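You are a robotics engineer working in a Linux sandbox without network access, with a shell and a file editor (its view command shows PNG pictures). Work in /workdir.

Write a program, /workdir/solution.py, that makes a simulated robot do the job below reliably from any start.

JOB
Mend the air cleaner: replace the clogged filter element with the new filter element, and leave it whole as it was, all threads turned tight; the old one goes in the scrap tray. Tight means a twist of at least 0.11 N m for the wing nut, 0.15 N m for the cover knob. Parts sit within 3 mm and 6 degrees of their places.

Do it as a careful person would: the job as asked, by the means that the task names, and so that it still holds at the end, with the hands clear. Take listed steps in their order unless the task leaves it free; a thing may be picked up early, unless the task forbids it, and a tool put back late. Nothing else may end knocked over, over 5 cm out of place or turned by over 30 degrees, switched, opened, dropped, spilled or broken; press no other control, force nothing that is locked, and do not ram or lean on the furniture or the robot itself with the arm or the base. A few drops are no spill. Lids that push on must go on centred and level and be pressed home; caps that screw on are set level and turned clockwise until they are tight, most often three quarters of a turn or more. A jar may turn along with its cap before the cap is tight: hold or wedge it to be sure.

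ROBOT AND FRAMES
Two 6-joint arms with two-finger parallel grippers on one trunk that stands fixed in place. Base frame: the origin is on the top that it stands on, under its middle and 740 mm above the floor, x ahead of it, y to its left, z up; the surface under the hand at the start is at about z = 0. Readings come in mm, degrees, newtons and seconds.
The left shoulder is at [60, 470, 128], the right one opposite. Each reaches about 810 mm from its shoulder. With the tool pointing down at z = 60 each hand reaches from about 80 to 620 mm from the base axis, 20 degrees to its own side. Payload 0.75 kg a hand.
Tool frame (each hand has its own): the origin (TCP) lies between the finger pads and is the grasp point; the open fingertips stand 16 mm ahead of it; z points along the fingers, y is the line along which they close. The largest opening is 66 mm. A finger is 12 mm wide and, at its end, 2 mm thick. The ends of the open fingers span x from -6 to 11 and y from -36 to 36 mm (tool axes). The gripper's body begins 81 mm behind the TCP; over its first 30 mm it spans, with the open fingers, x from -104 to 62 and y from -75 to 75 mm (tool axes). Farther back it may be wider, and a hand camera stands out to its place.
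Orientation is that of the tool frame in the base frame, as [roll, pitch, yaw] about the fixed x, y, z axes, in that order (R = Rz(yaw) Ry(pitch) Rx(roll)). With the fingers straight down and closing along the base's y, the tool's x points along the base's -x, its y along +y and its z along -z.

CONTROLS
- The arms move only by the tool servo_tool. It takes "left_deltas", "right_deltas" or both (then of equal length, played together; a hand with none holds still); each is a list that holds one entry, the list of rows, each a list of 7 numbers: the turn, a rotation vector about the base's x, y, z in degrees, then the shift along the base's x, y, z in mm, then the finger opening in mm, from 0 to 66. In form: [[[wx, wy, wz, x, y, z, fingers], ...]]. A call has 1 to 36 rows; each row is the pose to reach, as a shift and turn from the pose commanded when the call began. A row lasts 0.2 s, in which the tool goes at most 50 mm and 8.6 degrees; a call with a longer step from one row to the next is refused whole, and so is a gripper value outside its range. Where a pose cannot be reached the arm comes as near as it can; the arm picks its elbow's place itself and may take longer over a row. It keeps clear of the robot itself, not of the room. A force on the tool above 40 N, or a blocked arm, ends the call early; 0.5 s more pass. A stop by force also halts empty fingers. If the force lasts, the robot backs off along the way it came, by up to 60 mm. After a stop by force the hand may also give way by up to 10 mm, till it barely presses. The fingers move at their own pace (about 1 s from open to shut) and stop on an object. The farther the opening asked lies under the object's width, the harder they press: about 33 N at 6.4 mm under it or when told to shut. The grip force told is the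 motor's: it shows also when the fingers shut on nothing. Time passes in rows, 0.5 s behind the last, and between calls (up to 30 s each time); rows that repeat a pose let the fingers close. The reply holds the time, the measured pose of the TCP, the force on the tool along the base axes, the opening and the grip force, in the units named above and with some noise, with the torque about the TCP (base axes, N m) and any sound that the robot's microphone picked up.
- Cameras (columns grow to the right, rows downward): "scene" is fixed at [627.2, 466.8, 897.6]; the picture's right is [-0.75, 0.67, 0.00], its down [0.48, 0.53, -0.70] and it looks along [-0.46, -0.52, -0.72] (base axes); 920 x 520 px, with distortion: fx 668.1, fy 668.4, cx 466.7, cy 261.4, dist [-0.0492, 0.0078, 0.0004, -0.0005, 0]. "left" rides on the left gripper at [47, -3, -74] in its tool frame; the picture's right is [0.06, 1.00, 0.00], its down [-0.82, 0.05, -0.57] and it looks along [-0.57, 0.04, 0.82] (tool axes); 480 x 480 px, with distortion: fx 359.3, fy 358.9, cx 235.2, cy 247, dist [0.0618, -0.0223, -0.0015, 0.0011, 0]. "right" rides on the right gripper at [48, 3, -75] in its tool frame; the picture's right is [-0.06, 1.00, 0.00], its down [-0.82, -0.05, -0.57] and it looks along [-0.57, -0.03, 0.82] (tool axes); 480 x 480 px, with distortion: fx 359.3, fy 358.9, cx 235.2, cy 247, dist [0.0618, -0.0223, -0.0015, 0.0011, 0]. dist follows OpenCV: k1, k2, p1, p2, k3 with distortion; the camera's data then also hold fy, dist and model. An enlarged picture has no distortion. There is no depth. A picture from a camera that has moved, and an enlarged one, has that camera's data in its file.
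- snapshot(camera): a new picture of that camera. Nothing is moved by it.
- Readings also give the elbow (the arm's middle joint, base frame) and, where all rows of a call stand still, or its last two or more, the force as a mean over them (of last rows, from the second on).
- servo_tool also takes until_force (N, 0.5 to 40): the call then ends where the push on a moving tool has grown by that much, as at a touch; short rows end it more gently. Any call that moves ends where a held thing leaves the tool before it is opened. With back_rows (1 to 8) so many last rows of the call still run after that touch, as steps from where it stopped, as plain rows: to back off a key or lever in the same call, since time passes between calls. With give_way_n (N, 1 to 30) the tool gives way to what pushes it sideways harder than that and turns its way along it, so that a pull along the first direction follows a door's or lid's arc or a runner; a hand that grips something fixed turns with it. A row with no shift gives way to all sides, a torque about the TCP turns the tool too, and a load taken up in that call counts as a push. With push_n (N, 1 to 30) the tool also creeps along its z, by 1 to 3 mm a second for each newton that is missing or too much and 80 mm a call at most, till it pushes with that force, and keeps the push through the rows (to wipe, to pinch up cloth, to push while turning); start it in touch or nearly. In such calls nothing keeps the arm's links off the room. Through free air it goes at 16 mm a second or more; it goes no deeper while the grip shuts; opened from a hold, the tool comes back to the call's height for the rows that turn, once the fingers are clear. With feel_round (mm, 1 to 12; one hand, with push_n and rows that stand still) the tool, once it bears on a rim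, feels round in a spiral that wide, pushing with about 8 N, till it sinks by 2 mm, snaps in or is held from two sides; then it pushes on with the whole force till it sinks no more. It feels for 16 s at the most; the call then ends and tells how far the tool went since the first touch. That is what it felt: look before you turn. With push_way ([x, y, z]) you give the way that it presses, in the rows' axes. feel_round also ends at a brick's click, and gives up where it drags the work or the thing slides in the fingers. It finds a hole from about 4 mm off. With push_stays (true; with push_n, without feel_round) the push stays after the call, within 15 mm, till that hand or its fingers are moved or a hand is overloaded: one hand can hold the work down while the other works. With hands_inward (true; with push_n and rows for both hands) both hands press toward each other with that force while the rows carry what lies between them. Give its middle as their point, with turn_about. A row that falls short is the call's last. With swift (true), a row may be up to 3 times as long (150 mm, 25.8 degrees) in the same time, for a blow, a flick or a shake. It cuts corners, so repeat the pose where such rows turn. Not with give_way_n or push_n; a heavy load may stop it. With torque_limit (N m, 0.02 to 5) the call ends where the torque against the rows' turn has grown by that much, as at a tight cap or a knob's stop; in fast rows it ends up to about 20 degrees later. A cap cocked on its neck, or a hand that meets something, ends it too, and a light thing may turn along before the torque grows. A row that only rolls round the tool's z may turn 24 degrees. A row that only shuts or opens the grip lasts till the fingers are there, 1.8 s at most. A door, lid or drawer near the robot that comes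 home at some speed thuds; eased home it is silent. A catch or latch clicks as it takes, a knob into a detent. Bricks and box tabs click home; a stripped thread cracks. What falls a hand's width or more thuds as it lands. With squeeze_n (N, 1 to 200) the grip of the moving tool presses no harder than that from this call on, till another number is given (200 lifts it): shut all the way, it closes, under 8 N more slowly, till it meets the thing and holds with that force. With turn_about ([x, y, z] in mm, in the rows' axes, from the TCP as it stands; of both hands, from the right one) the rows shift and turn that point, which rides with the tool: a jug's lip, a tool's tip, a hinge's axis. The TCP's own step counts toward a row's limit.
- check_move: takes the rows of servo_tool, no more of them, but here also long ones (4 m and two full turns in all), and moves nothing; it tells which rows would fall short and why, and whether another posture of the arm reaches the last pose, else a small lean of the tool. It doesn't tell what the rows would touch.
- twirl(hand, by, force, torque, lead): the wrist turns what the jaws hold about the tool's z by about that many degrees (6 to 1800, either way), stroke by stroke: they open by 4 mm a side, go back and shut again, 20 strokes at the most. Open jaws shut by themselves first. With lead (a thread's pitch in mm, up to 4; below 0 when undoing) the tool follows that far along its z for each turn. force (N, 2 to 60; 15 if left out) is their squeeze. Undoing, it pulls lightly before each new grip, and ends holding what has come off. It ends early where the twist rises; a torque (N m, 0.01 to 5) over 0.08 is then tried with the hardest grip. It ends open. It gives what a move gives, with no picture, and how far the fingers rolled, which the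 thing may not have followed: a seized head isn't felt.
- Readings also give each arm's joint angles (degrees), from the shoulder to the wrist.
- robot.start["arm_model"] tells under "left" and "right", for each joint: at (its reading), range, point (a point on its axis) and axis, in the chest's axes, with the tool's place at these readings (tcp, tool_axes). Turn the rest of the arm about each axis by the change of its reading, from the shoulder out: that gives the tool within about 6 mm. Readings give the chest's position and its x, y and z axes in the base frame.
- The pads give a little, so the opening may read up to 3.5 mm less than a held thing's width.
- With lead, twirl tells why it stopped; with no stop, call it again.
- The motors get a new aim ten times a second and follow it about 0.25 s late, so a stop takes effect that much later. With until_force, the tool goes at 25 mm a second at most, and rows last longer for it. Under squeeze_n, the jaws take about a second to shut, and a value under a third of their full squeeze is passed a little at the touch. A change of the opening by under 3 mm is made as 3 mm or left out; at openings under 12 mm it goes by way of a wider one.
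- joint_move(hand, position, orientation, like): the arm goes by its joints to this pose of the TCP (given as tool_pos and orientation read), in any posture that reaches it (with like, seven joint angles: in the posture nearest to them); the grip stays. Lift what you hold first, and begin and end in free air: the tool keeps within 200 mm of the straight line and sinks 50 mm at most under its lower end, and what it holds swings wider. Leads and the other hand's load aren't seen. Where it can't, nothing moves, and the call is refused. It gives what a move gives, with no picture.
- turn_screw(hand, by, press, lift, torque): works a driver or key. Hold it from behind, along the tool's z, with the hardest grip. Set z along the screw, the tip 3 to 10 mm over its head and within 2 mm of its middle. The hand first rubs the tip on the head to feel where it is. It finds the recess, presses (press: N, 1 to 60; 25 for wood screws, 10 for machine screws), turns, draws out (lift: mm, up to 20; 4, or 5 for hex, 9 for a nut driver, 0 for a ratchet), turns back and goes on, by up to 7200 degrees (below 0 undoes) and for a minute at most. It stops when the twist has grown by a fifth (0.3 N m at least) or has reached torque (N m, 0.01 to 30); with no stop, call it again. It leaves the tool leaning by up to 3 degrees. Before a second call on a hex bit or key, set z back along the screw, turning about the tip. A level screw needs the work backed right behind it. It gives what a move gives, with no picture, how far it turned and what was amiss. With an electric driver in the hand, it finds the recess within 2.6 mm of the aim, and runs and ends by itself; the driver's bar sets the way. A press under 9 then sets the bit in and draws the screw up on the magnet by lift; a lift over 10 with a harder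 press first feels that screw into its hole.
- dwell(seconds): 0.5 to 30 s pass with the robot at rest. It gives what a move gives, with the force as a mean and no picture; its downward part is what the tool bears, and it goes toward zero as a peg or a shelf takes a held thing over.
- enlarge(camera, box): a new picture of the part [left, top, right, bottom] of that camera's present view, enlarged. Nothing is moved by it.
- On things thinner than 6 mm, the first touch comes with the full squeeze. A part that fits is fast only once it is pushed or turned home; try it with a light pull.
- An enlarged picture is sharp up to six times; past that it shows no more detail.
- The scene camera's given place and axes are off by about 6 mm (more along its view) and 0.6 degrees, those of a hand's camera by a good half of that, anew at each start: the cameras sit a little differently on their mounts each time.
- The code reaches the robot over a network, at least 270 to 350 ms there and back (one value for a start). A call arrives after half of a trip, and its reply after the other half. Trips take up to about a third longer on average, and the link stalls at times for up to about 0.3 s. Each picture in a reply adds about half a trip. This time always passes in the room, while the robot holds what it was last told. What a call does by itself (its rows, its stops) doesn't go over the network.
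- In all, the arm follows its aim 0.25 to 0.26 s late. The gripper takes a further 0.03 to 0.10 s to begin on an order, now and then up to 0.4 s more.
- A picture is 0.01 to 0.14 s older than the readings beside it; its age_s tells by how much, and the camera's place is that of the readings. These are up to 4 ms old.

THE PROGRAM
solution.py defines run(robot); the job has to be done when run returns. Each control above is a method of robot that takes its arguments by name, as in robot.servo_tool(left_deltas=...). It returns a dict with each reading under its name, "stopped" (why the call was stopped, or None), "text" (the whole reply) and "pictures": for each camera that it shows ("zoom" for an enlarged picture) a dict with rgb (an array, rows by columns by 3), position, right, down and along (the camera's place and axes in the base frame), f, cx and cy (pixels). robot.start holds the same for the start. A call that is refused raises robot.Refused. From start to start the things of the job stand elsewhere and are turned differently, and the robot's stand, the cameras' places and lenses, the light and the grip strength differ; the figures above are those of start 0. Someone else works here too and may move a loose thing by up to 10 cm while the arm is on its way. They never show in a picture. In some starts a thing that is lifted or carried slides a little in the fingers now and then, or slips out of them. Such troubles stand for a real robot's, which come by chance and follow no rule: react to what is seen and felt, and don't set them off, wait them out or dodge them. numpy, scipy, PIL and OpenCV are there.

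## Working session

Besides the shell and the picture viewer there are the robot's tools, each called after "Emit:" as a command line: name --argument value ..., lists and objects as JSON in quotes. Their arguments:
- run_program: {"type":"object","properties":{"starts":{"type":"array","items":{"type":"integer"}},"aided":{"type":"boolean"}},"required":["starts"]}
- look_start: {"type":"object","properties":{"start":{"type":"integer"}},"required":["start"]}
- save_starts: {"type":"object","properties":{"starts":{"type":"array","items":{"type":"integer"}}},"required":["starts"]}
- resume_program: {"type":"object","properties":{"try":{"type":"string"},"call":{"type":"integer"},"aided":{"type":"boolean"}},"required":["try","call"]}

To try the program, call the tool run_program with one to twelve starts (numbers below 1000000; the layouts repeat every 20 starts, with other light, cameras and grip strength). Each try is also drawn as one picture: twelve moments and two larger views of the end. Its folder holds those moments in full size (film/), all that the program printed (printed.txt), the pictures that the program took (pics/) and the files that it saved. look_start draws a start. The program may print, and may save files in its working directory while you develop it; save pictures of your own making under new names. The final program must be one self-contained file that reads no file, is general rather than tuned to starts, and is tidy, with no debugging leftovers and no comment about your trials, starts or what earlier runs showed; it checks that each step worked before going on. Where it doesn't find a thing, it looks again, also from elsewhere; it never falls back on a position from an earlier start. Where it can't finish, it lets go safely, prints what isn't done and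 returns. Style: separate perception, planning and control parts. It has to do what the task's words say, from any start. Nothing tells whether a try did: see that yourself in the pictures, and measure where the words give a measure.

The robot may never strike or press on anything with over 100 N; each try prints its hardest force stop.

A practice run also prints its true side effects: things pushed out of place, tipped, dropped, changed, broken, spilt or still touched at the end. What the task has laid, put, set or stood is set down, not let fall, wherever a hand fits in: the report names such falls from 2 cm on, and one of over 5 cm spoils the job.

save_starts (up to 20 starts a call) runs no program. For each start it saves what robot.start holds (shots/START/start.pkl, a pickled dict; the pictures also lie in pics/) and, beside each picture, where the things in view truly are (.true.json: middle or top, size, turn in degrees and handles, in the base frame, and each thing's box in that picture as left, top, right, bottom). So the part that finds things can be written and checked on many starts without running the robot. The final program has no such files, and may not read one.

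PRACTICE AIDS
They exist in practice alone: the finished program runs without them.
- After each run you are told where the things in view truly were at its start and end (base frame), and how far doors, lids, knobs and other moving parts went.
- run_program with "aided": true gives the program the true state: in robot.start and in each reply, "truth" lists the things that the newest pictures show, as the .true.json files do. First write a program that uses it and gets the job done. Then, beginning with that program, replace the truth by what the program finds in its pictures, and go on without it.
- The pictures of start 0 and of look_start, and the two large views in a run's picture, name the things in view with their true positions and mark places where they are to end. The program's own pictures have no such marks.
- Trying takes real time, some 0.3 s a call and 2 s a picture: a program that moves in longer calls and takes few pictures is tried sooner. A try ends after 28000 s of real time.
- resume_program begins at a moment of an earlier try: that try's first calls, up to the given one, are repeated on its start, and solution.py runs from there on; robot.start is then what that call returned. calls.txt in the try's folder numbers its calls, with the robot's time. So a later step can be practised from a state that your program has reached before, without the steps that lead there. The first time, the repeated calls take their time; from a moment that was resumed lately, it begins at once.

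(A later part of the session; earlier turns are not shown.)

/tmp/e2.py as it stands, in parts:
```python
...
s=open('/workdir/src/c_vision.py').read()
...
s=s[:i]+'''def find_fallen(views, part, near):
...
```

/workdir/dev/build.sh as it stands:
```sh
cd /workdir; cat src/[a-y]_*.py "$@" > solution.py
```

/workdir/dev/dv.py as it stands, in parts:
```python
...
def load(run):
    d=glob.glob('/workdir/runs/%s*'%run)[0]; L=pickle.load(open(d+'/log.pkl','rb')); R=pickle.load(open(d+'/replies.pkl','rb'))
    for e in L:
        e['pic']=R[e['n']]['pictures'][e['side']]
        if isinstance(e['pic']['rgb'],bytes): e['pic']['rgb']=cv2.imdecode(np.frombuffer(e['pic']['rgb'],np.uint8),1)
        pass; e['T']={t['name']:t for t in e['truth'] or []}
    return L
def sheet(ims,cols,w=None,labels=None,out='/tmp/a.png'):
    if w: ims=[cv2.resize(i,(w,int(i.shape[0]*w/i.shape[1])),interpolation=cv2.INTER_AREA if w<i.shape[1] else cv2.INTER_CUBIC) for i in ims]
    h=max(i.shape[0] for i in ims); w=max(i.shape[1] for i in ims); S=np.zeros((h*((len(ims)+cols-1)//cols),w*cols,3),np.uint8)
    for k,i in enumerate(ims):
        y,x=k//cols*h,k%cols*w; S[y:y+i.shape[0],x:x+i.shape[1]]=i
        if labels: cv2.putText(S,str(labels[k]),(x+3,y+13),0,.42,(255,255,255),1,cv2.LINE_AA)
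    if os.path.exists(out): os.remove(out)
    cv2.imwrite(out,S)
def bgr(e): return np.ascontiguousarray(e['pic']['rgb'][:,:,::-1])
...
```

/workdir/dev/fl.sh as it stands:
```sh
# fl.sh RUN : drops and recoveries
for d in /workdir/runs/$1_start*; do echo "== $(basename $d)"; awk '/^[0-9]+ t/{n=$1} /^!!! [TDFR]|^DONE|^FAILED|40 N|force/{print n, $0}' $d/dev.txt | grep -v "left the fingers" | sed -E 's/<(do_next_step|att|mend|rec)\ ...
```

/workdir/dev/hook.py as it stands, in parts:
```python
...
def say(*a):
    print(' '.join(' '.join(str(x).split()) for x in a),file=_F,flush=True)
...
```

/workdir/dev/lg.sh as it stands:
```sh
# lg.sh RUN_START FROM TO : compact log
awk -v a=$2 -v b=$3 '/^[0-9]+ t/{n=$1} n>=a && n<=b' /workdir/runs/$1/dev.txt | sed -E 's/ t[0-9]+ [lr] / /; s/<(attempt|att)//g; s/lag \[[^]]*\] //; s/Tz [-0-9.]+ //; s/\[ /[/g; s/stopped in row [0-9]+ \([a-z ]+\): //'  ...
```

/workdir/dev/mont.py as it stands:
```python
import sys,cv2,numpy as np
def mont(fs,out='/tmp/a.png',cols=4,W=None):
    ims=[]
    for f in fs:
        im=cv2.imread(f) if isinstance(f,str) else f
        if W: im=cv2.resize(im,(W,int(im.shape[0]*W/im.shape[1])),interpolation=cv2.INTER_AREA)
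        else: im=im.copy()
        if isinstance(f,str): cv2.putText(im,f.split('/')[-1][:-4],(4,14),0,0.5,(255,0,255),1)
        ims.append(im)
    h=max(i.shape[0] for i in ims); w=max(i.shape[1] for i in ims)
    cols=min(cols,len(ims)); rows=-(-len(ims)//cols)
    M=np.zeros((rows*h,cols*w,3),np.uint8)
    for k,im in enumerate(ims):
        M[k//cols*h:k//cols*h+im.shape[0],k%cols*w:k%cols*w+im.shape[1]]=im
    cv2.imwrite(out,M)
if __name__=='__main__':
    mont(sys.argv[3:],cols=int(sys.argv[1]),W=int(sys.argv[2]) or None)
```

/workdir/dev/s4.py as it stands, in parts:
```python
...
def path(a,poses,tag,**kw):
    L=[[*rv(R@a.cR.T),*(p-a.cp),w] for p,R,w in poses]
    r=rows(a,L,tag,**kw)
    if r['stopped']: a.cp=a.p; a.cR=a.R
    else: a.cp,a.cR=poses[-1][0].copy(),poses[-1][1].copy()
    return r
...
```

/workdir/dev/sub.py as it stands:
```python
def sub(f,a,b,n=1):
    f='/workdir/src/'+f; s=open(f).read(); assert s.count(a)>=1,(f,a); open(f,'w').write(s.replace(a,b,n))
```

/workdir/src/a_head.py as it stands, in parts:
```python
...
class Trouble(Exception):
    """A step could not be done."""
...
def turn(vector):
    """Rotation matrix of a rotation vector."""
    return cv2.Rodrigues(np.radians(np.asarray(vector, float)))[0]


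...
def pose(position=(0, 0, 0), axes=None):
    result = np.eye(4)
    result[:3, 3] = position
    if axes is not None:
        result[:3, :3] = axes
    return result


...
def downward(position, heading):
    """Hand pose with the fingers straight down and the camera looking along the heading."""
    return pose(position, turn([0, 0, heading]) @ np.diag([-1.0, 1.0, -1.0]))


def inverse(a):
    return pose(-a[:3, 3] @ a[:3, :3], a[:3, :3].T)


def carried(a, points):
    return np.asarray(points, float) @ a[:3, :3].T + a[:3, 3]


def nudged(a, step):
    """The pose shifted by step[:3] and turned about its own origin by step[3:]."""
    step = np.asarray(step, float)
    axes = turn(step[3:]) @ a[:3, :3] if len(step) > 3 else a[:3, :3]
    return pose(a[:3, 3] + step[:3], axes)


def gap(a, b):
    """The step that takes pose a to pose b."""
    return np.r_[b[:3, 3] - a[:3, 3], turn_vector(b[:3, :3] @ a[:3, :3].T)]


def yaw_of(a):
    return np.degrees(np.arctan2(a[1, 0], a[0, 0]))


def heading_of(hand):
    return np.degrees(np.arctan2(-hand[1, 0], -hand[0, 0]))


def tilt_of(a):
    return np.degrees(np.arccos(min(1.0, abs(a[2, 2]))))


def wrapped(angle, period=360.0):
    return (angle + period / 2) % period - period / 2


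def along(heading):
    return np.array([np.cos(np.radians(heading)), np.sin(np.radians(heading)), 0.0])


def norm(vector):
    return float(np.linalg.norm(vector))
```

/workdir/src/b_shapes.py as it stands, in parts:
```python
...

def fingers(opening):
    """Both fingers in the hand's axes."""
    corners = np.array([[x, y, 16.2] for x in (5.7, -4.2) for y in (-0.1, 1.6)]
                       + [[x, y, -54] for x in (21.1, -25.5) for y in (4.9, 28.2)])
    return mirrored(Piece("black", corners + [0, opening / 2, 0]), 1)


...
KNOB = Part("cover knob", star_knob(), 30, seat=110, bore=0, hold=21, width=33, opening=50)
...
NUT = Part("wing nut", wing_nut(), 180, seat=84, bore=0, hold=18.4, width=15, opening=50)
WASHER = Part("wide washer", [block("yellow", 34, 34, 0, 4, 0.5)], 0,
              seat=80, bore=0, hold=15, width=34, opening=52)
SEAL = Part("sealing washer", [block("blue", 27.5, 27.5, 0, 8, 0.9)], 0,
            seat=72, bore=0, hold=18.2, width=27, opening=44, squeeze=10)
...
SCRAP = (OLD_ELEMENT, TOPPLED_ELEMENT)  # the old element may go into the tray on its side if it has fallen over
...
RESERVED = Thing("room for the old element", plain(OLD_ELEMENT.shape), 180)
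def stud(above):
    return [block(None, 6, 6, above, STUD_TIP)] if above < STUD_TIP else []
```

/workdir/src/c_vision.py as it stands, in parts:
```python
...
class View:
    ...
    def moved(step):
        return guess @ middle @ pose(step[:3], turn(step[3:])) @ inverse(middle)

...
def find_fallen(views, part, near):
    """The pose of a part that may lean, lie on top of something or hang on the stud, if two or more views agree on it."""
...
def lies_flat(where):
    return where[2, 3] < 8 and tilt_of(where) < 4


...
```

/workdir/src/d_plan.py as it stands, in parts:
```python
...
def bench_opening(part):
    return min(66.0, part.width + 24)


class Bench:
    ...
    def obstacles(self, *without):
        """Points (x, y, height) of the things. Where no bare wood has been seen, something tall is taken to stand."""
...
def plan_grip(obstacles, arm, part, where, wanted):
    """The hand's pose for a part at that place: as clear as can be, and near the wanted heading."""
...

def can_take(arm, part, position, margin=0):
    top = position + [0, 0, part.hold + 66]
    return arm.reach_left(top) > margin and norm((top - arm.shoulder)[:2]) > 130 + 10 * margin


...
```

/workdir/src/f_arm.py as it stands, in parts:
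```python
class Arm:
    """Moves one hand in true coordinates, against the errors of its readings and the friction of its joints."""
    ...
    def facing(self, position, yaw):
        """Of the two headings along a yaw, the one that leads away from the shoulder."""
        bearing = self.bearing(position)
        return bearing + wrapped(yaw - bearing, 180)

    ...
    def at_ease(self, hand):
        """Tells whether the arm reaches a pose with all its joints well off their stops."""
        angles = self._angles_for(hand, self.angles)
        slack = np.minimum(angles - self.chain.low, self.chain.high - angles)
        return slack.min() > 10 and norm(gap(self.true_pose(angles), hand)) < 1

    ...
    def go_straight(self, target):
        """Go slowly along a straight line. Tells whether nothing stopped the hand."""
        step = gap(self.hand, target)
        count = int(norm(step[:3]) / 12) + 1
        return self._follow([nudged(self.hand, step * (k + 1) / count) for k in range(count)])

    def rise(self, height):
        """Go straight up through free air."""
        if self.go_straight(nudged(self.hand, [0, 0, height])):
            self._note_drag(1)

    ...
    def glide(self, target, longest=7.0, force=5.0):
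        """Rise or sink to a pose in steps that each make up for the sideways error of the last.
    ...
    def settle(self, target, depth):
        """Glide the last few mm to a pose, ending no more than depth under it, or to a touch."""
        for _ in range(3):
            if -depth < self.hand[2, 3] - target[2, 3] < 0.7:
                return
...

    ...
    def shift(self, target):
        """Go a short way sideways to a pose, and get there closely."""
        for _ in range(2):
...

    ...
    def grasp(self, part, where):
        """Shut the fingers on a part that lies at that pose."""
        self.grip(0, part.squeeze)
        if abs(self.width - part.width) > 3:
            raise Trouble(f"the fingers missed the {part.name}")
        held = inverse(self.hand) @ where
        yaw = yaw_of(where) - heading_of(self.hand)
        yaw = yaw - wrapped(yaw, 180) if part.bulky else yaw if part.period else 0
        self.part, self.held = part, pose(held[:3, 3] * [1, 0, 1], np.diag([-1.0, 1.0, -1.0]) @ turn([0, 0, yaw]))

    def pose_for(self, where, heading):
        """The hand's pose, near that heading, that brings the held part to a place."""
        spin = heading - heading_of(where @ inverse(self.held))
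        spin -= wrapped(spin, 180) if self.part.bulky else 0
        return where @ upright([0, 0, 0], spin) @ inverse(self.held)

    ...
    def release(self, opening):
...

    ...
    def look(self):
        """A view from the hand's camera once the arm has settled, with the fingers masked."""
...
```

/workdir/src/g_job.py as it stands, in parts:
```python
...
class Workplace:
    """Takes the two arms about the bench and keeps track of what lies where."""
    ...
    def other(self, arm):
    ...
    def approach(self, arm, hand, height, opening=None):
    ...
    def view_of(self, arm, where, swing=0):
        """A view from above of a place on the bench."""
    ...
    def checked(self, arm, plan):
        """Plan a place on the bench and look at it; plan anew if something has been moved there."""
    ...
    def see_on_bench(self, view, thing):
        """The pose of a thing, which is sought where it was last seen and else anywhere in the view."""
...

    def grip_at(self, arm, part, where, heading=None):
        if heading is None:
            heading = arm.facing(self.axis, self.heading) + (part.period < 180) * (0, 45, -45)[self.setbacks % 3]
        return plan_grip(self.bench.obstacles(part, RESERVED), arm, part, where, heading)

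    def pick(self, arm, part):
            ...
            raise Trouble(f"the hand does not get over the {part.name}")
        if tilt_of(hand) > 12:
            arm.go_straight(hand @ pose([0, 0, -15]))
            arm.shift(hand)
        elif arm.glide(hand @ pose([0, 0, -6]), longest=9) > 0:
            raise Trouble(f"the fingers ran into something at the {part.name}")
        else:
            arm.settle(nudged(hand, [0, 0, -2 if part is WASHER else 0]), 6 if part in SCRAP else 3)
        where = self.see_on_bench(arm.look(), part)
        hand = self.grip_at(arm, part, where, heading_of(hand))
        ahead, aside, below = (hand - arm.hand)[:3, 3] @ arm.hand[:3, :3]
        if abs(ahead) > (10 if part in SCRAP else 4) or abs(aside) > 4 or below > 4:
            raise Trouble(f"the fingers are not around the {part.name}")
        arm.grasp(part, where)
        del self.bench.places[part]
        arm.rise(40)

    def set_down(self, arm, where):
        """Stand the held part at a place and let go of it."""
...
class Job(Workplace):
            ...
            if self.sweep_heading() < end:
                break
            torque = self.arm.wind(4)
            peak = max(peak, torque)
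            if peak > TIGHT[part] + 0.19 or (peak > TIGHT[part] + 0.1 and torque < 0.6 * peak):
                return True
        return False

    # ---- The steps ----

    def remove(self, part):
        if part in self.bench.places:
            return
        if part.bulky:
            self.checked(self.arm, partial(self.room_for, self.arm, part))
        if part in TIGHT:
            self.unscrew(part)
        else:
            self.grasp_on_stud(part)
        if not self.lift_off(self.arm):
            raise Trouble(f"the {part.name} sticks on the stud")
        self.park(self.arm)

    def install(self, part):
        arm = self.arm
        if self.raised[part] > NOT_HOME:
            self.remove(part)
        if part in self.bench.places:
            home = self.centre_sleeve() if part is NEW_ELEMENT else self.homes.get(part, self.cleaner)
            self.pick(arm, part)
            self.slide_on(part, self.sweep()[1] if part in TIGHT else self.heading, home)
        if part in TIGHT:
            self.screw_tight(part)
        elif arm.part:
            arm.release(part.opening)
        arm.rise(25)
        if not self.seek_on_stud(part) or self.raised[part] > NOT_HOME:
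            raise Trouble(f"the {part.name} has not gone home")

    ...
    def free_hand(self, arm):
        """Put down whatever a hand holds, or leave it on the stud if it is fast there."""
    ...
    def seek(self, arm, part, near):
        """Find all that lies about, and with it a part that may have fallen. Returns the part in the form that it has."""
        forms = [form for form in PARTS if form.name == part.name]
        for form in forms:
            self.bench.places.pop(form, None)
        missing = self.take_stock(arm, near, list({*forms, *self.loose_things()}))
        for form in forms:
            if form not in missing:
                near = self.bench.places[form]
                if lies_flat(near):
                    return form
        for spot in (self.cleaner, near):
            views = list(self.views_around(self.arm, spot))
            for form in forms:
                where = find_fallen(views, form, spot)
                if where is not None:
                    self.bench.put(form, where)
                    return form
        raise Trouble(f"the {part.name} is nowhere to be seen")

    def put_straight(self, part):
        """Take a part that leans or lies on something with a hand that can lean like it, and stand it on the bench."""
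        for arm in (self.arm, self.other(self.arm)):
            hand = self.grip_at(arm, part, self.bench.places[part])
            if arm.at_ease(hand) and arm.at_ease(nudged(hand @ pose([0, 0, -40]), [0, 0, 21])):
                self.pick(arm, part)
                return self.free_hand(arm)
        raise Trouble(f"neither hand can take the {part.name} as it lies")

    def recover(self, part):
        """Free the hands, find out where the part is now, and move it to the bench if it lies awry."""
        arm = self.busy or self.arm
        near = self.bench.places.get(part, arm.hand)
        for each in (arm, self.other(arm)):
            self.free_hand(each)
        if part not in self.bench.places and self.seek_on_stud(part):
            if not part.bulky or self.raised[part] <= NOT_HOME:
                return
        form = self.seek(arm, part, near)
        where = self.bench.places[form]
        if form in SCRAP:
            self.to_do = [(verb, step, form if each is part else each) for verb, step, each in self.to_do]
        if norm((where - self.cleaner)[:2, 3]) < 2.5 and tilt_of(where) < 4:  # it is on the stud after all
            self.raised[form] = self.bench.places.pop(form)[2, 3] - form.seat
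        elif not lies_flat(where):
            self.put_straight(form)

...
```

```bash
cd /workdir/dev && cat > /tmp/t.py <<'EOF'
import sys; sys.path.insert(0,'/workdir/dev')
from dv import *
L=[e for e in load('048_start407') if 700<e['n']<870]
for e in L:
    t=e['T'].get('wide washer')
    if t: print(e['n'],e['by'][:28],t['centre'],t.get('tilt'),end=' | ')
S=[e for e in L if 'see_on_bench' in e['by'] or 'pick' in e['by']][:12]
sheet([bgr(e) for e in S],4,300,[e['n'] for e in S])
EOF
python /tmp/t.py
```

```text
705 view_from<view_of<checked [158.0, 278.0, 2.0] 0 | 711 pick<install<do_next_step [212.0, 327.0, 2.0] 0 | 714 view_from<view_of<views_arou [212.0, 327.0, 2.0] 0 | 717 view_from<view_of<views_arou [212.0, 327.0, 2.0] 0 | 720 view_from<view_of<views_arou [212.0, 327.0, 2.0] 0 | 723 view_from<lookouts<search_vi [212.0, 327.0, 2.0] 0 | 726 view_from<lookouts<search_vi [212.0, 327.0, 2.0] 0 | 729 view_from<view_of<checked [212.0, 327.0, 2.0] 0 | 735 pick<install<do_next_step [212.0, 327.0, 2.0] 0 | 744 pick<install<do_next_step [212.0, 327.0, 2.0] 0 | 759 view_from<view_of<views_arou [211.0, 316.0, 2.0] 0 | 762 view_from<view_of<views_arou [211.0, 316.0, 2.0] 0 | 765 view_from<view_of<views_arou [211.0, 316.0, 2.0] 0 | 768 view_from<view_of<checked [211.0, 316.0, 2.0] 0 | 774 pick<install<do_next_step [211.0, 316.0, 2.0] 0 | 785 pick<install<do_next_step [211.0, 316.0, 2.0] 0 | 
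```

View /tmp/a.png

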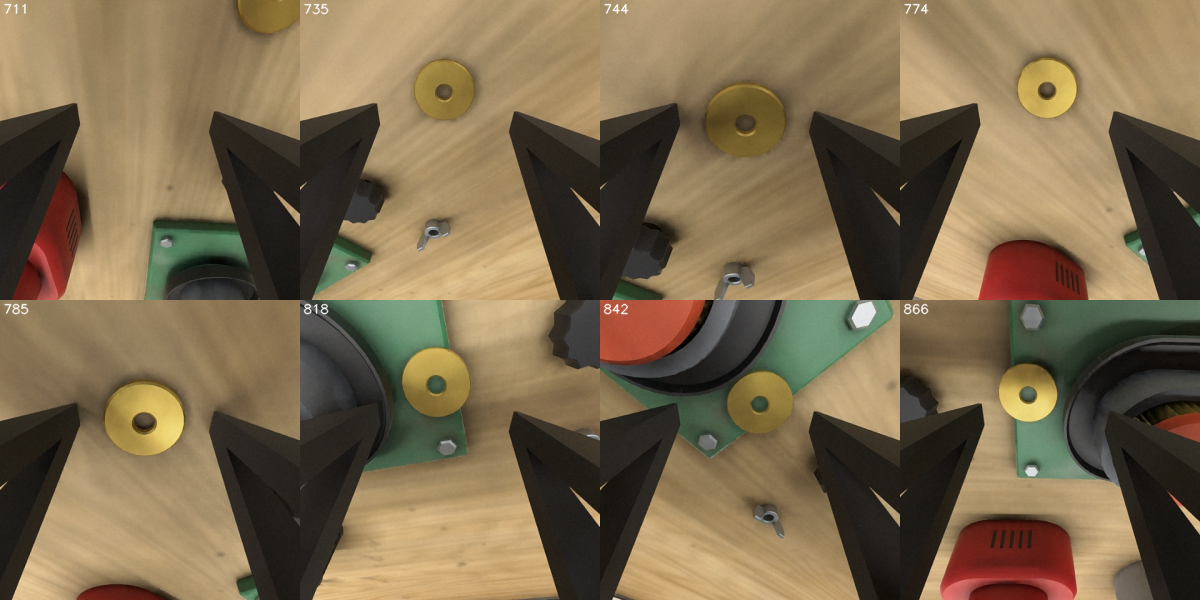

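```bash
cd /workdir && sh dev/lg.sh 048_start407 777 866 165 | grep -v "sight_on_stud\|view_from" | cut -c1-165 | head -70; python - <<'EOF'
import pickle
R=pickle.load(open('/workdir/runs/048_start407/replies.pkl','rb'))
for n in (747,788): print(n,R[n]['stopped'],[l for l in R[n]['text'].split('\n') if 'heard' in l])
EOF
```

```text
777 glide<pick<install [202.8 296. 34.7] h-135 tl0.3 F [0 -1 4] w 57.7  
778 glide<pick<install [203.3 296.9 27.5] h-135 tl0.3 F [0 -1 5] w 57.7  
779 glide<pick<install [203.1 296.6 19.4] h-135 tl0.2 F [2 1 5] w 57.7  
780 glide<settle<pick [203.2 295.7 16.9] h-135 tl0.3 F [0 0 5] w 57.7  
781 glide<settle<pick [202.6 295.8 14.7] h-135 tl0.3 F [1 0 5] w 57.7  
782 glide<settle<pick [202.9 295.6 14.3] h-135 tl0.3 F [-1 -1 19] w 58.2  
783 relax<settle<pick [202.7 295.5 14.3] h-135 tl0.2 F [0 -1 1] w 58.0  
SEE wide washer see_on_bench<pick c0.88 s0.89 v1.00 [202.6 296.3 -1.4] moved [-0.1 0.1 0.5 -0.1 0.1 0. ] ERR [-0.7 0.5 -1.4] yaw 0.0 tilt 0.1/0
786 grip<grasp<pick [202.1 296. 14.3] h-135 tl0.3 F [-1 1 0] w 33.0  
787 go_straight<rise<pick [202.4 295.6 54.1] h-135 tl0.4 F [0 0 -7] w 33.0  
!!! TROUBLE play<play<travel<fly the wide washer left the fingers
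789 relax<release<free_hand [221.7 48.9 166.8] h-90 tl0.2 F [-2 1 -4] w 0.0  
790 grip<release<free_hand [221.7 48.8 167.2] h-90 tl0.2 F [2 -6 -1] w 16.0  
792 ANCHOR moved [-0.2 0.3 -5.6 0.4 0.2 0.1] adrift False lag [0.06 -0.19 -0.12 -0.14 0.08 0.04]
SEE cover knob sightings<find c0.65 s0.62 v0.55 [138.4 -445.4 -0.2] moved [-4.6 42.2 -0.2 -0. 0. -4.5] 
SEE clogged filter element sightings<find c0.95 s0.92 v1.00 [339.4 -18.7 1.4] moved [9.3 -11.6 1.4 -0.2 -0.1 0.3] 
SEE scrap tray sightings<find c0.99 s0.75 v1.00 [341.1 -219.2 0.2] moved [3. -15. 0.2 -0.1 -0.1 0. ] 
SEE wide washer sightings<find c0.64 s0.62 v1.00 [234. 135.1 0.2] moved [-0.4 -0. 0.2 -0. -0. -0.1] 
SEE cover knob sightings<find c0.86 s0.91 v0.76 [221.9 209.3 0.2] moved [-1.3 -3.5 0.2 0. 0. -0.7] 
SEE wide washer sightings<find c0.66 s0.74 v1.00 [238.3 138.8 0.1] moved [1.3 -0.6 0.1 0. -0. 0.1] 
SEE wing nut sightings<find c0.78 s0.98 v1.00 [290.1 220.6 -0. ] moved [-0.1 0.4 -0. 0. -0. -0.9] ERR [-1. 2. -0.4] yaw -0.8 tilt 0.0/0
SEE cover sightings<find c0.92 s0.97 v1.00 [62.2 154.7 1.5] moved [-3.3 -11.7 1.5 -0. -0.2 1.5] ERR [2.1 3.6 1.5] yaw 1.1 tilt 0.2/0
813 travel<fly<approach [238.2 138.5 77.3] h-15 tl0.2 F [0 0 4] w 57.7  
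814 hover<approach<pick [238.2 139.3 67.5] h-15 tl0.1 F [-2 2 1] w 57.7  
815 hover<approach<pick [238.3 139.3 62.2] h-15 tl0.1 F [1 -1 4] w 57.7  
816 hover<approach<pick [238.2 138.5 55.7] h-15 tl0.2 F [0 -1 5] w 57.7  
SEE wide washer see_on_bench<pick c0.43 s0.33 v1.00 [232.5 132.3 0.3] moved [-5.8 -6.6 0.2 -0. -0. -1.2] 
!!! TROUBLE see_on_bench<pick<install<do_next_step the wide washer is not where it was
SEE wing nut sightings<find c0.80 s0.91 v1.00 [290.7 218.9 0. ] moved [-0.1 -0.3 0. -0. 0. 1.2] 
SEE cover knob sightings<find c0.91 s1.00 v1.00 [221.4 209.3 -0.2] moved [-1.2 0.1 -0.2 -0. 0. 0.8] 
SEE clogged filter element sightings<find c0.94 s0.85 v1.00 [339.5 -17.5 0.8] moved [9.8 -15.8 0.8 -0.2 -0.1 -0.3] 
SEE scrap tray sightings<find c0.99 s0.74 v1.00 [340.7 -217.3 -0. ] moved [4.2 -17.7 -0. 0. -0.1 0.1] 
SEE cover sightings<find c0.77 s0.74 v0.19 [52.6 116.9 0.2] moved [-43.1 -25.1 0.2 -0. -0. -32.3] 
SEE wide washer sightings<find c0.60 s0.71 v1.00 [235.6 136.9 0.2] moved [-0.3 0.7 0.2 0. -0. -0.3] 
SEE cover sightings<find c0.92 s0.96 v1.00 [62. 154.7 1.5] moved [-3.3 -11.5 1.5 -0. -0.1 0. ] ERR [1.9 3.6 1.5] yaw 1.2 tilt 0.1/0
SEE wide washer sightings<find c0.71 s0.97 v1.00 [233.2 127. 0.2] moved [0.1 -2.1 0.2 -0. -0. 0.4] 
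837 travel<fly<approach [232.6 125.5 77.3] h45 tl0.1 F [0 0 4] w 57.7  
838 hover<approach<pick [232.4 127. 69.2] h45 tl0.1 F [0 -1 4] w 57.7  
839 hover<approach<pick [233.6 127.4 63.1] h45 tl0.2 F [0 -1 5] w 57.7  
840 hover<approach<pick [233.9 127. 55.1] h45 tl0.1 F [1 0 4] w 57.7  
SEE wide washer see_on_bench<pick c0.45 s0.33 v1.00 [231.2 139.7 0.4] moved [-2.1 12.7 0.2 0. -0. 2. ] 
!!! TROUBLE see_on_bench<pick<install<do_next_step the wide washer is not where it was
SEE wing nut sightings<find c0.76 s0.86 v1.00 [290.9 218.3 0. ] moved [-0.2 -0.4 0. -0. -0. 2.1] 
SEE cover knob sightings<find c0.91 s1.00 v1.00 [221.6 208.8 -0.1] moved [-1.3 -0.2 -0.1 -0. -0. -0. ] 
SEE clogged filter element sightings<find c0.95 s0.81 v1.00 [340.2 -18.7 0.8] moved [9.9 -15.7 0.8 -0.2 -0.1 0.2] 
SEE scrap tray sightings<find c0.98 s0.73 v1.00 [341.6 -219.1 0.3] moved [3.9 -16.6 0.3 0. -0.2 0. ] 
SEE cover sightings<find c0.77 s0.74 v0.20 [51.2 114.7 0.1] moved [-42.1 -20. 0.1 -0. -0. -35.2] 
SEE wide washer sightings<find c0.63 s0.76 v1.00 [236. 137.4 0.2] moved [-0.3 0.7 0.2 0. -0. -0.5] 
SEE cover sightings<find c0.92 s0.98 v1.00 [61.7 154.8 1.3] moved [-3.4 -11.6 1.3 -0. -0.1 0.1] ERR [1.6 3.7 1.3] yaw 1.3 tilt 0.1/0
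SEE wide washer sightings<find c0.74 s0.97 v1.00 [233.1 127.4 0.2] moved [0.1 -1.9 0.2 -0. -0. 0.4] 
861 travel<fly<approach [233. 127.5 77.8] h180 tl0.3 F [0 -1 4] w 57.7  
862 hover<approach<pick [233.4 126.8 71. ] h180 tl0.3 F [0 2 9] w 57.4  
863 hover<approach<pick [234.1 126.2 69.8] h179 tl0.7 F [-1 3 22] w 56.3  
864 hover<approach<pick [234.4 126.6 69.6] h179 tl1.4 F [0 3 2] w 57.1 the force on the tool passed its limit at 47 N (the readings are from after the 
SEE wide washer see_on_bench<pick c0.39 s0.35 v1.00 [226.6 133.9 0.3] moved [-6.5 6.5 0.1 -0. 0. -1.5] 
!!! TROUBLE see_on_bench<pick<install<do_next_step the wide washer is not where it was
747 stopped in row 6 (left hand): the held thing left the tool; the commanded pose is now the measured one ['heard: thud']
788 stopped in row 13 (left hand): the held thing left the tool; the commanded pose is now the measured one []
```

```bash
cd /workdir && cat > dev/t_slide.py <<'EOF'
import glob,re,sys,numpy as np
AB={'cover knob':'K','cover':'C','wing nut':'N','wide washer':'W','sealing washer':'S','clogged filter element':'O','new filter element':'E'}
for pat in sys.argv[1:]:
  for d in sorted(glob.glob('/workdir/runs/%s_start*'%pat)):
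    out=[]; prev=None
    for l in open(d+'/dev.txt'):
        m=re.match(r'SEE (.*) see_held<(\w+) c(\S+) s(\S+) .*moved \[([^]]*)\]',l)
        if m:
            v=np.array(m[5].split(),float); key=(m[1],m[2])
            if key!=prev and float(m[4])>.55 and (np.linalg.norm(v[:3])>2.6 or np.linalg.norm(v[3:5])>5): out.append('%s%s(xy%.0f z%.0f r%.0f)'%(AB[m[1]],m[2][1],np.linalg.norm(v[:2]),v[2],np.linalg.norm(v[3:5])))
            prev=key if float(m[4])>.55 else prev
        m=re.match(r'!!! TROUBLE (\S+) the (.*) left the fingers',l)
        if m: out.append('DROP-'+AB[m[2]])
    print(d.split('/')[-1],*out)
EOF
python dev/t_slide.py 037 038 039 048
```

```text
037_start0 Ce(xy0 z-4 r1) Ne(xy2 z2 r0)
037_start1
037_start10 Ne(xy2 z2 r0)
037_start12 Wl(xy2 z2 r2)
037_start18 Ne(xy2 z2 r0) El(xy1 z-4 r0)
037_start19 Ne(xy2 z2 r0)
037_start3
037_start6 Ne(xy2 z2 r0)
038_start102 Ne(xy3 z2 r0)
038_start104 Ne(xy2 z3 r1)
038_start105
038_start107
038_start108 Ne(xy2 z2 r1)
038_start109
038_start111
038_start113
038_start114 Ce(xy1 z-11 r2)
038_start115 Oe(xy1 z-4 r2) Wl(xy2 z2 r3)
038_start116
038_start117
039_start114 Ke(xy1 z-3 r2) DROP-O
039_start116
039_start200 Ne(xy2 z2 r1)
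039_start201 Ne(xy2 z2 r1)
039_start203 Ne(xy2 z2 r1) Cl(xy3 z0 r3)
039_start206 Ne(xy2 z2 r0) DROP-O Cl(xy0 z-4 r0)
039_start210 Ne(xy2 z2 r1) Wl(xy1 z2 r1)
039_start211 DROP-C
039_start212 Ne(xy2 z3 r0)
039_start216
039_start218 Ne(xy2 z2 r1)
039_start219 Ne(xy2 z2 r1) El(xy0 z-6 r1)
048_start400 Ne(xy2 z2 r1)
048_start401 Ke(xy1 z-5 r1)
048_start402 Ne(xy3 z1 r0) Oe(xy0 z-4 r0)
048_start403 Ne(xy2 z2 r1)
048_start404 DROP-O El(xy1 z-5 r1) Oe(xy1 z-6 r2)
048_start405 Ne(xy2 z2 r1)
048_start406 Ne(xy3 z3 r0)
048_start407 Ne(xy2 z3 r0) DROP-W DROP-W
048_start408 Ne(xy2 z2 r0)
048_start409
048_start410 Ne(xy2 z2 r0)
048_start411 Ne(xy2 z2 r1)
```

```bash
cd /workdir && cp -r src old/src_048 && cd dev && cat > /tmp/e7.py <<'EOF'
import sys; sys.path.insert(0,'/workdir/dev')
from sub import sub
def cut(f,a,b,new=''):
    p='/workdir/src/'+f; s=open(p).read(); i=s.index(a); j=s.index(b,i)
    open(p,'w').write(s[:i]+new+s[j:])
sub('b_shapes.py','''def fingers(opening):''','''FINGERTIPS = 16.2  # how far they stand ahead of the grasp point


def fingers(opening):''')
sub('b_shapes.py','[[x, y, 16.2] for','[[x, y, FINGERTIPS] for')
sub('d_plan.py','''def can_take(''','''def plan_leaning_grip(arm, part, where, stud_foot):
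    """The hand's pose for a small part close to the cleaner: it leans away, so that the gripper clears the stud."""
    tips = where[:3, 3] + [0, 0, part.hold - FINGERTIPS + 1.5]
    x, y, _ = stud_foot - tips
    heading = arm.facing(tips, yaw_of(where) if part is NUT else np.degrees(np.arctan2(y, x)))
    lean = np.copysign(22, along(heading) @ (tips - stud_foot))
    return downward(tips, heading) @ pose(axes=turn([0, lean, 0])) @ pose([0, 0, -FINGERTIPS])


def can_take(''')
sub('f_arm.py','slack.min() > 10','slack.min() > 5')
cut('f_arm.py','        held = inverse(self.hand) @ where','    def pose_for','''        held = inverse(self.hand) @ where
        yaw = yaw_of(where) - heading_of(self.hand)
        yaw = yaw - wrapped(yaw, 180) if part.bulky else yaw if part.period else 0
        lean = np.degrees(np.arctan2(-held[0, 2], -held[2, 2]))
        axes = turn([0, 180 + lean * (abs(lean) > 12), 0]) @ turn([0, 0, yaw])
        self.part, self.held = part, pose(held[:3, 3] * [1, 0, 1], axes)

''')
cut('g_job.py','    def grip_at(','        where = self.see_on_bench(arm.look(), part)\n        hand = self.grip_at','''    def by_cleaner(self, where):
        return norm((where - self.cleaner)[:2, 3]) < 120

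    def grip_at(self, arm, part, where, heading=None):
        if self.by_cleaner(where) and not part.bulky:
            return plan_leaning_grip(arm, part, where, self.axis)
        if heading is None:
            heading = arm.facing(self.axis, self.heading) + (part.period < 180) * (0, 45, -45)[self.setbacks % 3]
        return plan_grip(self.bench.obstacles(part, RESERVED), arm, part, where, heading)

    def pick(self, arm, part):
        """Take a part from where it lies."""
        hand = self.grip_at(arm, part, self.bench.places[part])
        for _ in range(5):
            aim = hand
            self.approach(arm, backed_off(aim, part, 40), 0, bench_opening(part))
            hand = self.grip_at(arm, part, self.see_on_bench(arm.look(), part), heading_of(aim))
            if norm(gap(aim, hand)[:3]) < 8 and abs(gap(aim, hand)[5]) < 10:
                break
        else:
            raise Trouble(f"the hand does not get over the {part.name}")
        if part.bulky and tilt_of(hand) > 12:
            arm.go_straight(backed_off(hand, part, 15))
            arm.shift(hand)
        elif arm.glide(backed_off(hand, part, 6), longest=9) > 0:
            raise Trouble(f"the fingers ran into something at the {part.name}")
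        else:
            arm.settle(nudged(hand, [0, 0, -2 if part is WASHER else 0]), 6 if part in SCRAP else 3)
''')
sub('d_plan.py','''def can_take(''','''def backed_off(hand, part, distance):
    """The pose from which the hand comes to a grip: along the sides of a bulky part, else from straight above."""
    return hand @ pose([0, 0, -distance]) if part.bulky else nudged(hand, [0, 0, distance])


def can_take(''')
cut('g_job.py','    def put_straight','    def recover')
sub('g_job.py','self.put_straight(form)','self.move_to_room(form)')
sub('g_job.py','''    # ---- The steps ----
''','''    # ---- The steps ----

    def move_to_room(self, part):
        """Take a part that lies awkwardly with whichever hand can, and stand it in a roomy place."""
        for arm in (self.arm, self.other(self.arm)):
            hand = self.grip_at(arm, part, self.bench.places[part])
            if arm.at_ease(hand) and arm.at_ease(backed_off(hand, part, 60)):
                self.pick(arm, part)
                return self.free_hand(arm)
        raise Trouble(f"neither hand can take the {part.name} where it lies")

    def fetch(self, arm, part):
        """Take a part from the bench. If the arm cannot take it from straight above, it is first moved."""
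        where = self.checked(arm, lambda: self.bench.places[part])
        if not can_take(arm, part, where[:3, 3]) or tilt_of(self.grip_at(arm, part, where)) > 12:
            self.move_to_room(part)
        self.pick(arm, part)
''')
sub('g_job.py','''            self.pick(arm, part)
            self.slide_on''','''            self.fetch(arm, part)
            self.slide_on''')
sub('g_job.py','''            self.pick(arm, part)
            self.set_down(arm, nudged''','''            self.fetch(arm, part)
            self.set_down(arm, nudged''')
sub('g_job.py','''                if lies_flat(near):
                    return form
''','''                if lies_flat(near) and not self.by_cleaner(near):
                    return form
''')
EOF
python /tmp/e7.py; cat > m_near.py <<'EOF'
SALT=0
def choose(rng):
    for part in (KNOB,NUT,WASHER,SEAL):
        k=rng.integers(3); s,t=rng.choice([-1,1],2); r=part.width/2+(12 if part is NUT else 0)
        SPOT[part]=[(s*rng.uniform(82,88),t*rng.uniform(0,22),10),(s*rng.uniform(0,70),t*(63+r+rng.uniform(0,12)),0),(s*(98+r),t*rng.uniform(0,30),0)][k]
    say('!!! DROP SPOTS',[(p.name,np.round(v).tolist()) for p,v in SPOT.items()]); return []
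SPOT={}
_park=Workplace.park
def park(s,arm):
    part=arm.part
    if part not in SPOT or not can_take(arm,part,carried(s.cleaner,SPOT[part])): return _park(s,arm)
    v=SPOT.pop(part); p=carried(s.cleaner,v); d=s.axis-p; h=arm.facing(p,np.degrees(np.arctan2(d[1],d[0])))
    hand=downward(p+[0,0,part.hold+8],h); lean=np.copysign(22,along(h)@-d); hand=hand@pose([0,0,10])@pose(axes=turn([0,lean,0]))@pose([0,0,-10])
    if not arm.at_ease(nudged(hand,[0,0,60])): say('!!! DROP skipped',part.name); return _park(s,arm)
    s.approach(arm,hand,30); arm.glide(hand); arm.release(part.width+14); arm.rise(60); say('!!! DROPPED',part.name,np.round(v)); raise Trouble('the %s left the fingers'%part.name)
Workplace.park=park
EOF
cat > /tmp/t.py <<'EOF'
import sys; sys.path.insert(0,'/workdir/dev')
from dv import *
class R: pass
d='/workdir/runs/048_start407'; B=pickle.load(open(d+'/bench.pkl','rb')); r=R(); r.start=pickle.load(open(d+'/replies.pkl','rb'))[0]
L=[e for e in load('048_start407') if 797<e['n']<812 and 'view_of' in e['by']][:3]; print([e['n'] for e in L])
w=find_fallen([view_of(e) for e in L],WASHER,B['cleaner']); print(w[:3,3],tilt_of(w),B['cleaner'][:3,3])
arm=Arm(r,'left'); arm.errors=B['errors'][0]; h=plan_leaning_grip(arm,WASHER,w,B['cleaner'][:3,3]); print(h,heading_of(h),arm.at_ease(h),'wrist',carried(h,[0,0,-100]))
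held=inverse(h)@w; lean=np.degrees(np.arctan2(-held[0,2],-held[2,2])); print(lean,turn([0,180+lean,0])[:,2],held[:3,2],np.round(turn([0,180,0]),6))
EOF
python /tmp/t.py
```

```text
[800, 803, 806]
[231.69 134.8   13.4 ] 4.550057267568039 [221.78  49.77  -0.  ]
[[  0.11   0.99  -0.04 232.4 ]
 [  0.92  -0.12  -0.37 140.82]
 [ -0.37   0.    -0.93  28.72]
 [  0.     0.     0.     1.  ]] -96.65176035108618 True wrist [236.73 178.03 121.43]
17.857255855751276 [-0.31  0.   -0.95] [-0.31 -0.03 -0.95] [[-1.  0.  0.]
 [ 0.  1.  0.]
 [-0.  0. -1.]]
```

```bash
cd /workdir && sh dev/build.sh dev/hook.py dev/slip2.py dev/m_near.py && python -c "import ast;ast.parse(open('solution.py').read())"
```

```text
(no output)
```

Emit:
run_program --starts '[420,427,433,436]' --aided true

```text
start 420: the program ran to its end; ended at 2140 s after 1487 calls; force stops 1, the hardest at 40 N; side effects: none; picture: runs/049_start420/film.png
truly, at the start (base frame, mm): new filter element middle [122.0, -273.0, 23.0], turned 36.0 degrees; air cleaner cover middle [170.0, -70.0, 68.0], turned 90.0 degrees; cover knob middle [170.0, -70.0, 121.0], turned 90.0 degrees; scrap top [50.0, 200.0, 4.0], turned 90.0 degrees
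truly, at the end (base frame, mm): air cleaner cover middle [170.0, -70.0, 68.0], turned 90.0 degrees; cover knob middle [170.0, -70.0, 121.0], turned -124.0 degrees; clogged filter element middle [47.0, 199.0, 27.0], turned 90.0 degrees; scrap top [50.0, 200.0, 4.0], turned 90.0 degrees; scrap tray middle [50.0, 200.0, 15.0], turned 90.0 degrees

start 427: the program ran to its end; ended at 1941 s after 1334 calls; force stops 0; side effects: none; picture: runs/049_start427/film.png
truly, at the start (base frame, mm): new filter element middle [370.0, 182.0, 23.0], turned -126.0 degrees; air cleaner cover middle [230.0, 70.0, 68.0], turned -90.0 degrees; cover knob middle [230.0, 70.0, 121.0], turned -90.0 degrees; scrap top [350.0, -200.0, 4.0], turned -90.0 degrees; scrap tray middle [350.0, -200.0, 15.0], turned -90.0 degrees; leaflet middle [627.0, 146.0, 133.0], turned -88.0 degrees
truly, at the end (base frame, mm): air cleaner cover middle [229.0, 70.0, 68.0], turned -90.0 degrees; cover knob middle [230.0, 70.0, 121.0], turned -30.0 degrees; clogged filter element middle [348.0, -201.0, 27.0], turned -90.0 degrees; scrap top [350.0, -200.0, 4.0], turned -90.0 degrees; scrap tray middle [350.0, -200.0, 15.0], turned -90.0 degrees

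start 433: the program ran to its end; ended at 620 s after 387 calls; force stops 0; side effects: none; picture: runs/049_start433/film.png
truly, at the start (base frame, mm): new filter element middle [251.0, 271.0, 23.0], turned -35.0 degrees; air cleaner cover middle [130.0, -30.0, 68.0], turned -90.0 degrees; cover knob middle [130.0, -30.0, 121.0], turned -90.0 degrees; scrap top [250.0, -300.0, 4.0], turned -90.0 degrees; leaflet middle [461.0, -89.0, 133.0], turned -79.0 degrees; scrap tray middle [250.0, -300.0, 15.0], turned -90.0 degrees
truly, at the end (base frame, mm): new filter element middle [251.0, 271.0, 23.0], turned -35.0 degrees; air cleaner cover middle [131.0, -31.0, 68.0], turned -90.0 degrees; cover knob middle [60.0, 11.0, 19.0], turned -61.0 degrees; scrap top [250.0, -300.0, 4.0], turned -90.0 degrees; scrap tray middle [250.0, -300.0, 15.0], turned -90.0 degrees; leaflet middle [461.0, -89.0, 133.0], turned -79.0 degrees

start 436: the program ran to its end; ended at 2054 s after 1405 calls; force stops 0; side effects: none; picture: runs/049_start436/film.png
truly, at the start (base frame, mm): new filter element middle [295.0, -177.0, 23.0], turned 80.0 degrees; air cleaner cover middle [220.0, -20.0, 68.0], turned 90.0 degrees; cover knob middle [220.0, -20.0, 121.0], turned 90.0 degrees; scrap top [100.0, 250.0, 4.0], turned 90.0 degrees; scrap tray middle [100.0, 250.0, 15.0], turned 90.0 degrees
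truly, at the end (base frame, mm): air cleaner cover middle [221.0, -20.0, 68.0], turned 90.0 degrees; cover knob middle [220.0, -20.0, 121.0], turned -108.0 degrees; clogged filter element middle [100.0, 249.0, 27.0], turned 90.0 degrees; scrap top [100.0, 250.0, 4.0], turned 90.0 degrees; scrap tray middle [100.0, 250.0, 15.0], turned 90.0 degrees
```

```bash
cd /workdir && sh dev/fl.sh 049 190
```

```text
== 049_start420
 DROP SPOTS [('cover knob', [-29.0, 90.0, 0.0]), ('wing nut', [-118.0, 11.0, 0.0]), ('wide washer', [40.0, -80.0, 0.0]), ('sealing washer', [28.0, 81.0, 0.0])]
 DROP PLAN []
209 DROPPED cover knob [-29. 90. 0.]
234 RECOVERED? cover knob True 6.8 true [-25. 83. 11.] 0
486 DROP skipped wing nut
540 DROPPED wide washer [ 40. -80. 0.]
586 grasp<pick<move_to_room<recover the fingers missed the wide washer
586 RECOVERED? wide washer True 0.0 true [ 40. -79. 2.] 0
647 RECOVERED? wide washer True 0.0 true [ 93. -123. 2.] 0
683 DROPPED sealing washer [28. 81. 0.]
742 RECOVERED? sealing washer True 0.0 true [ 167. -136. 4.] 0
769 RECOVERED? clogged filter element False 0.0 true [-1. 0. 49.] 0
1250 1250 t1774 r play2<hover<approach [ 172. -219.1 56. ] h90 tl19.8 lag [-0.2 0. -0. ] F [0 0 0] Tz 0.06 w 31.9 stopped in row 1 (right hand): the force on the tool passed its limit at 40 
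1254 set_down<park<park<free_hand something is in the way of the cover knob
1289 RECOVERED? cover knob True 6.8 true [157. -5. 11.] 0
1483 DONE 2135.9
== 049_start427
 DROP SPOTS [('cover knob', [-84.0, -3.0, 10.0]), ('wing nut', [118.0, -6.0, 0.0]), ('wide washer', [83.0, -2.0, 10.0]), ('sealing washer', [-112.0, 13.0, 0.0])]
 DROP PLAN []
202 DROPPED cover knob [-84. -3. 10.]
277 RECOVERED? cover knob True 6.3 true [-159. -4. 11.] 0
525 DROP skipped wing nut
567 DROP skipped wide washer
621 DROPPED sealing washer [-112. 13. 0.]
682 RECOVERED? sealing washer True 0.0 true [-209. -72. 4.] 0
1330 DONE 1937.1
== 049_start433
 DROP SPOTS [('cover knob', [-56.0, -80.0, 0.0]), ('wing nut', [118.0, -23.0, 0.0]), ('wide washer', [115.0, -10.0, 0.0]), ('sealing washer', [112.0, -18.0, 0.0])]
 DROP PLAN []
208 DROPPED cover knob [-56. -80. 0.]
271 see_on_bench<pick<move_to_room<recover the cover knob is not where it was
271 RECOVERED? cover knob True 6.3 true [-41. -70. 19.] 145
327 see_on_bench<pick<move_to_room<recover the cover knob is not where it was
327 RECOVERED? cover knob True 6.3 true [-41. -70. 19.] 145
383 see_on_bench<pick<move_to_room<recover the cover knob is not where it was
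383 RECOVERED? cover knob True 6.3 true [-41. -70. 19.] 145
383 FAILED the cover knob is not where it was
== 049_start436
 DROP SPOTS [('cover knob', [-85.0, 0.0, 10.0]), ('wing nut', [-82.0, -18.0, 10.0]), ('wide washer', [38.0, 89.0, 0.0]), ('sealing washer', [112.0, 27.0, 0.0])]
 DROP PLAN []
200 DROP skipped cover knob
338 RECOVERED? cover True 12.0 true [ 145. -161. 42.] 0
512 DROP skipped wing nut
567 DROPPED wide washer [38. 89. 0.]
647 RECOVERED? wide washer True 0.0 true [234. -30. 2.] 0
687 DROPPED sealing washer [112. 27. 0.]
769 RECOVERED? sealing washer True 0.0 true [144. 169. 4.] 0
1401 DONE 2050.4
```

```bash
cd /workdir
sh dev/lg.sh 049_start420 1228 1258 150 | grep -v "sightings<" | tail -30; echo; sh dev/lg.sh 049_start420 574 587 150 | grep -v "sightings<" | tail -14; grep -n "left the fingers" runs/049_start4{20,36}/dev.txt | cut -c1-140
```

```text
1229 play2<travel<fly [261.1 -45.3 83.5] h18 tl22.1 F [0 1 4] w 57.1  
1230 play2<hover<approach [262.6 -44.2 74.7] h18 tl21.6 F [0 2 4] w 57.1  
1231 play2<hover<approach [262.1 -44.7 68. ] h17 tl22.1 F [0 1 4] w 57.1  
1232 play2<hover<approach [262.2 -46.6 59.5] h17 tl21.9 F [1 2 4] w 57.1  
SEE cover knob see_on_bench<pick c0.94 s0.97 v1.00 [256.5 -47.8 -2.6] moved [0.1 -0.9 -2.8 0. 0. -0.6] ERR [0.3 -0.1 -2.6] yaw -0.4 tilt 0.0/0
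1235 play2<glide<pick [262.2 -46.9 49.9] h17 tl21.8 F [1 1 4] w 57.1  
1236 play2<glide<pick [262.2 -46.2 39.3] h17 tl21.8 F [0 1 4] w 57.1  
1237 play2<glide<pick [262.4 -46.2 30.5] h17 tl21.9 F [1 1 4] w 57.1  
1238 play2<glide<pick [262.2 -46.1 23.8] h17 tl21.9 F [0 0 3] w 57.1  
1239 play2<glide<settle [262.6 -46. 19.8] h17 tl21.9 F [1 1 4] w 57.1  
1240 play2<glide<settle [262.2 -46.3 16.8] h17 tl21.9 F [0 1 3] w 57.1  
SEE cover knob see_on_bench<pick c0.95 s0.95 v1.00 [256.6 -48. -1.9] moved [0.1 -0.2 0.7 0. -0. 0. ] ERR [0.3 -0.3 -1.9] yaw -0.3 tilt 0.0/0
1243 play2<grip<grasp [261.7 -46.2 15.8] h17 tl22.1 F [-4 -7 3] w 32.8  
1244 play2<go_straight<rise [261.8 -47. 52.6] h17 tl22.1 F [1 3 -6] w 32.8  
1245 play2<travel<fly [144.1 -289.7 218. ] h66 tl0.1 F [3 6 2] w 31.9  
1248 play2<travel<fly [170.7 -221.9 59.8] h90 tl21.5 F [1 -1 11] w 31.9  
1249 play2<hover<approach [171. -220.6 57. ] h90 tl20.4 F [-1 -6 23] w 31.9  
1250 play2<hover<approach [172. -219.1 56. ] h90 tl19.8 F [0 0 0] w 31.9 the force on the tool passed its limit at 40 N (the readings are from after t
1251 play2<hover<approach [172.9 -217.1 53.6] h90 tl19.1 F [-4 -16 34] w 31.9  
SEE cover knob see_held<set_down c0.96 s1.00 v0.69 [173.5 -220.8 30.8] moved [0.2 0.5 -4.7 -0.1 -0.1 -5.6] ERR [0.2 -0.3 -2.2] yaw -0.3 tilt 3.3/3
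SEE cover knob see_held<set_down c0.96 s1.00 v0.69 [173.4 -220.8 30.8] moved [0.1 0.6 -4.7 0.1 0.3 -5.6] ERR [0.1 -0.2 -2.2] yaw -0.2 tilt 3.3/3
1254 play2<glide<set_down [173.1 -216.8 53.3] h90 tl19.0 F [-6 -20 31] w 31.9  
!!! TROUBLE set_down<park<park<free_hand something is in the way of the cover knob
1255 play2<travel<fly [144.2 -288.2 222.7] h66 tl0.5 F [2 6 3] w 31.9  
1256 ANCHOR moved [-0.7 -2.4 -1.9 -0.1 0.4 0. ] adrift False lag [0.06 -0.47 -0.07 0.04 -0. 0.34]

574 play2<hover<approach [88.8 -116.9 58.1] h27 tl21.8 F [0 0 5] w 57.7  
SEE wide washer see_on_bench<pick c0.83 s0.57 v1.00 [92.3 -114.6 2.3] moved [-2.4 -1.3 0.3 -0. 0.2 1.7] ERR [-2.4 -0.7 2.2] yaw 0.0 tilt 9.7/0
577 play2<glide<pick [86.1 -118.4 48.5] h27 tl20.8 F [-1 0 4] w 57.7  
578 play2<glide<pick [85.9 -117.9 38.7] h27 tl20.9 F [0 0 5] w 57.7  
579 play2<glide<pick [86.2 -117.8 31.7] h27 tl20.9 F [0 1 4] w 57.7  
580 play2<glide<pick [86.7 -117.6 24. ] h27 tl20.9 F [-1 1 4] w 57.7  
581 play2<glide<settle [86.8 -117.3 20.5] h27 tl20.9 F [0 0 4] w 57.7  
582 play2<glide<settle [86.9 -116.9 18.1] h27 tl20.9 F [0 1 5] w 57.7  
583 play2<glide<settle [86.7 -117.6 15.7] h27 tl20.9 F [-1 0 4] w 57.7  
SEE wide washer see_on_bench<pick c0.81 s0.49 v1.00 [89.5 -117.1 3.7] moved [-2.7 -2.6 1.4 0.1 -0.2 -1. ] ERR [-5.2 -3.2 3.6] yaw 0.0 tilt 9.6/0
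586 play2<grip<grasp [82.3 -115.3 18.4] h28 tl21.2 F [-1 -3 10] w 0.0  
!!! TROUBLE grasp<pick<move_to_room<recover the fingers missed the wide washer
!!! RECOVERED? wide washer True 0.0 true [40. -79. 2.] 0
587 play2<relax<release [81.8 -115.4 18.4] h27 tl21.1 F [1 2 -3] w 0.0  
runs/049_start420/dev.txt:200:!!! TROUBLE park<remove<do_next_step<att the cover knob left the fingers
runs/049_start420/dev.txt:520:!!! TROUBLE park<remove<do_next_step<att the wide washer left the fingers
runs/049_start420/dev.txt:686:!!! TROUBLE park<remove<do_next_step<att the sealing washer left the fingers
runs/049_start420/dev.txt:776:!!! TROUBLE play<play<play2<glide the clogged filter element left the fingers
runs/049_start436/dev.txt:228:!!! TROUBLE play<play<play2<glide the cover left the fingers
runs/049_start436/dev.txt:526:!!! TROUBLE park<remove<do_next_step<att the wide washer left the fingers
runs/049_start436/dev.txt:648:!!! TROUBLE park<remove<do_next_step<att the sealing washer left the fingers
```

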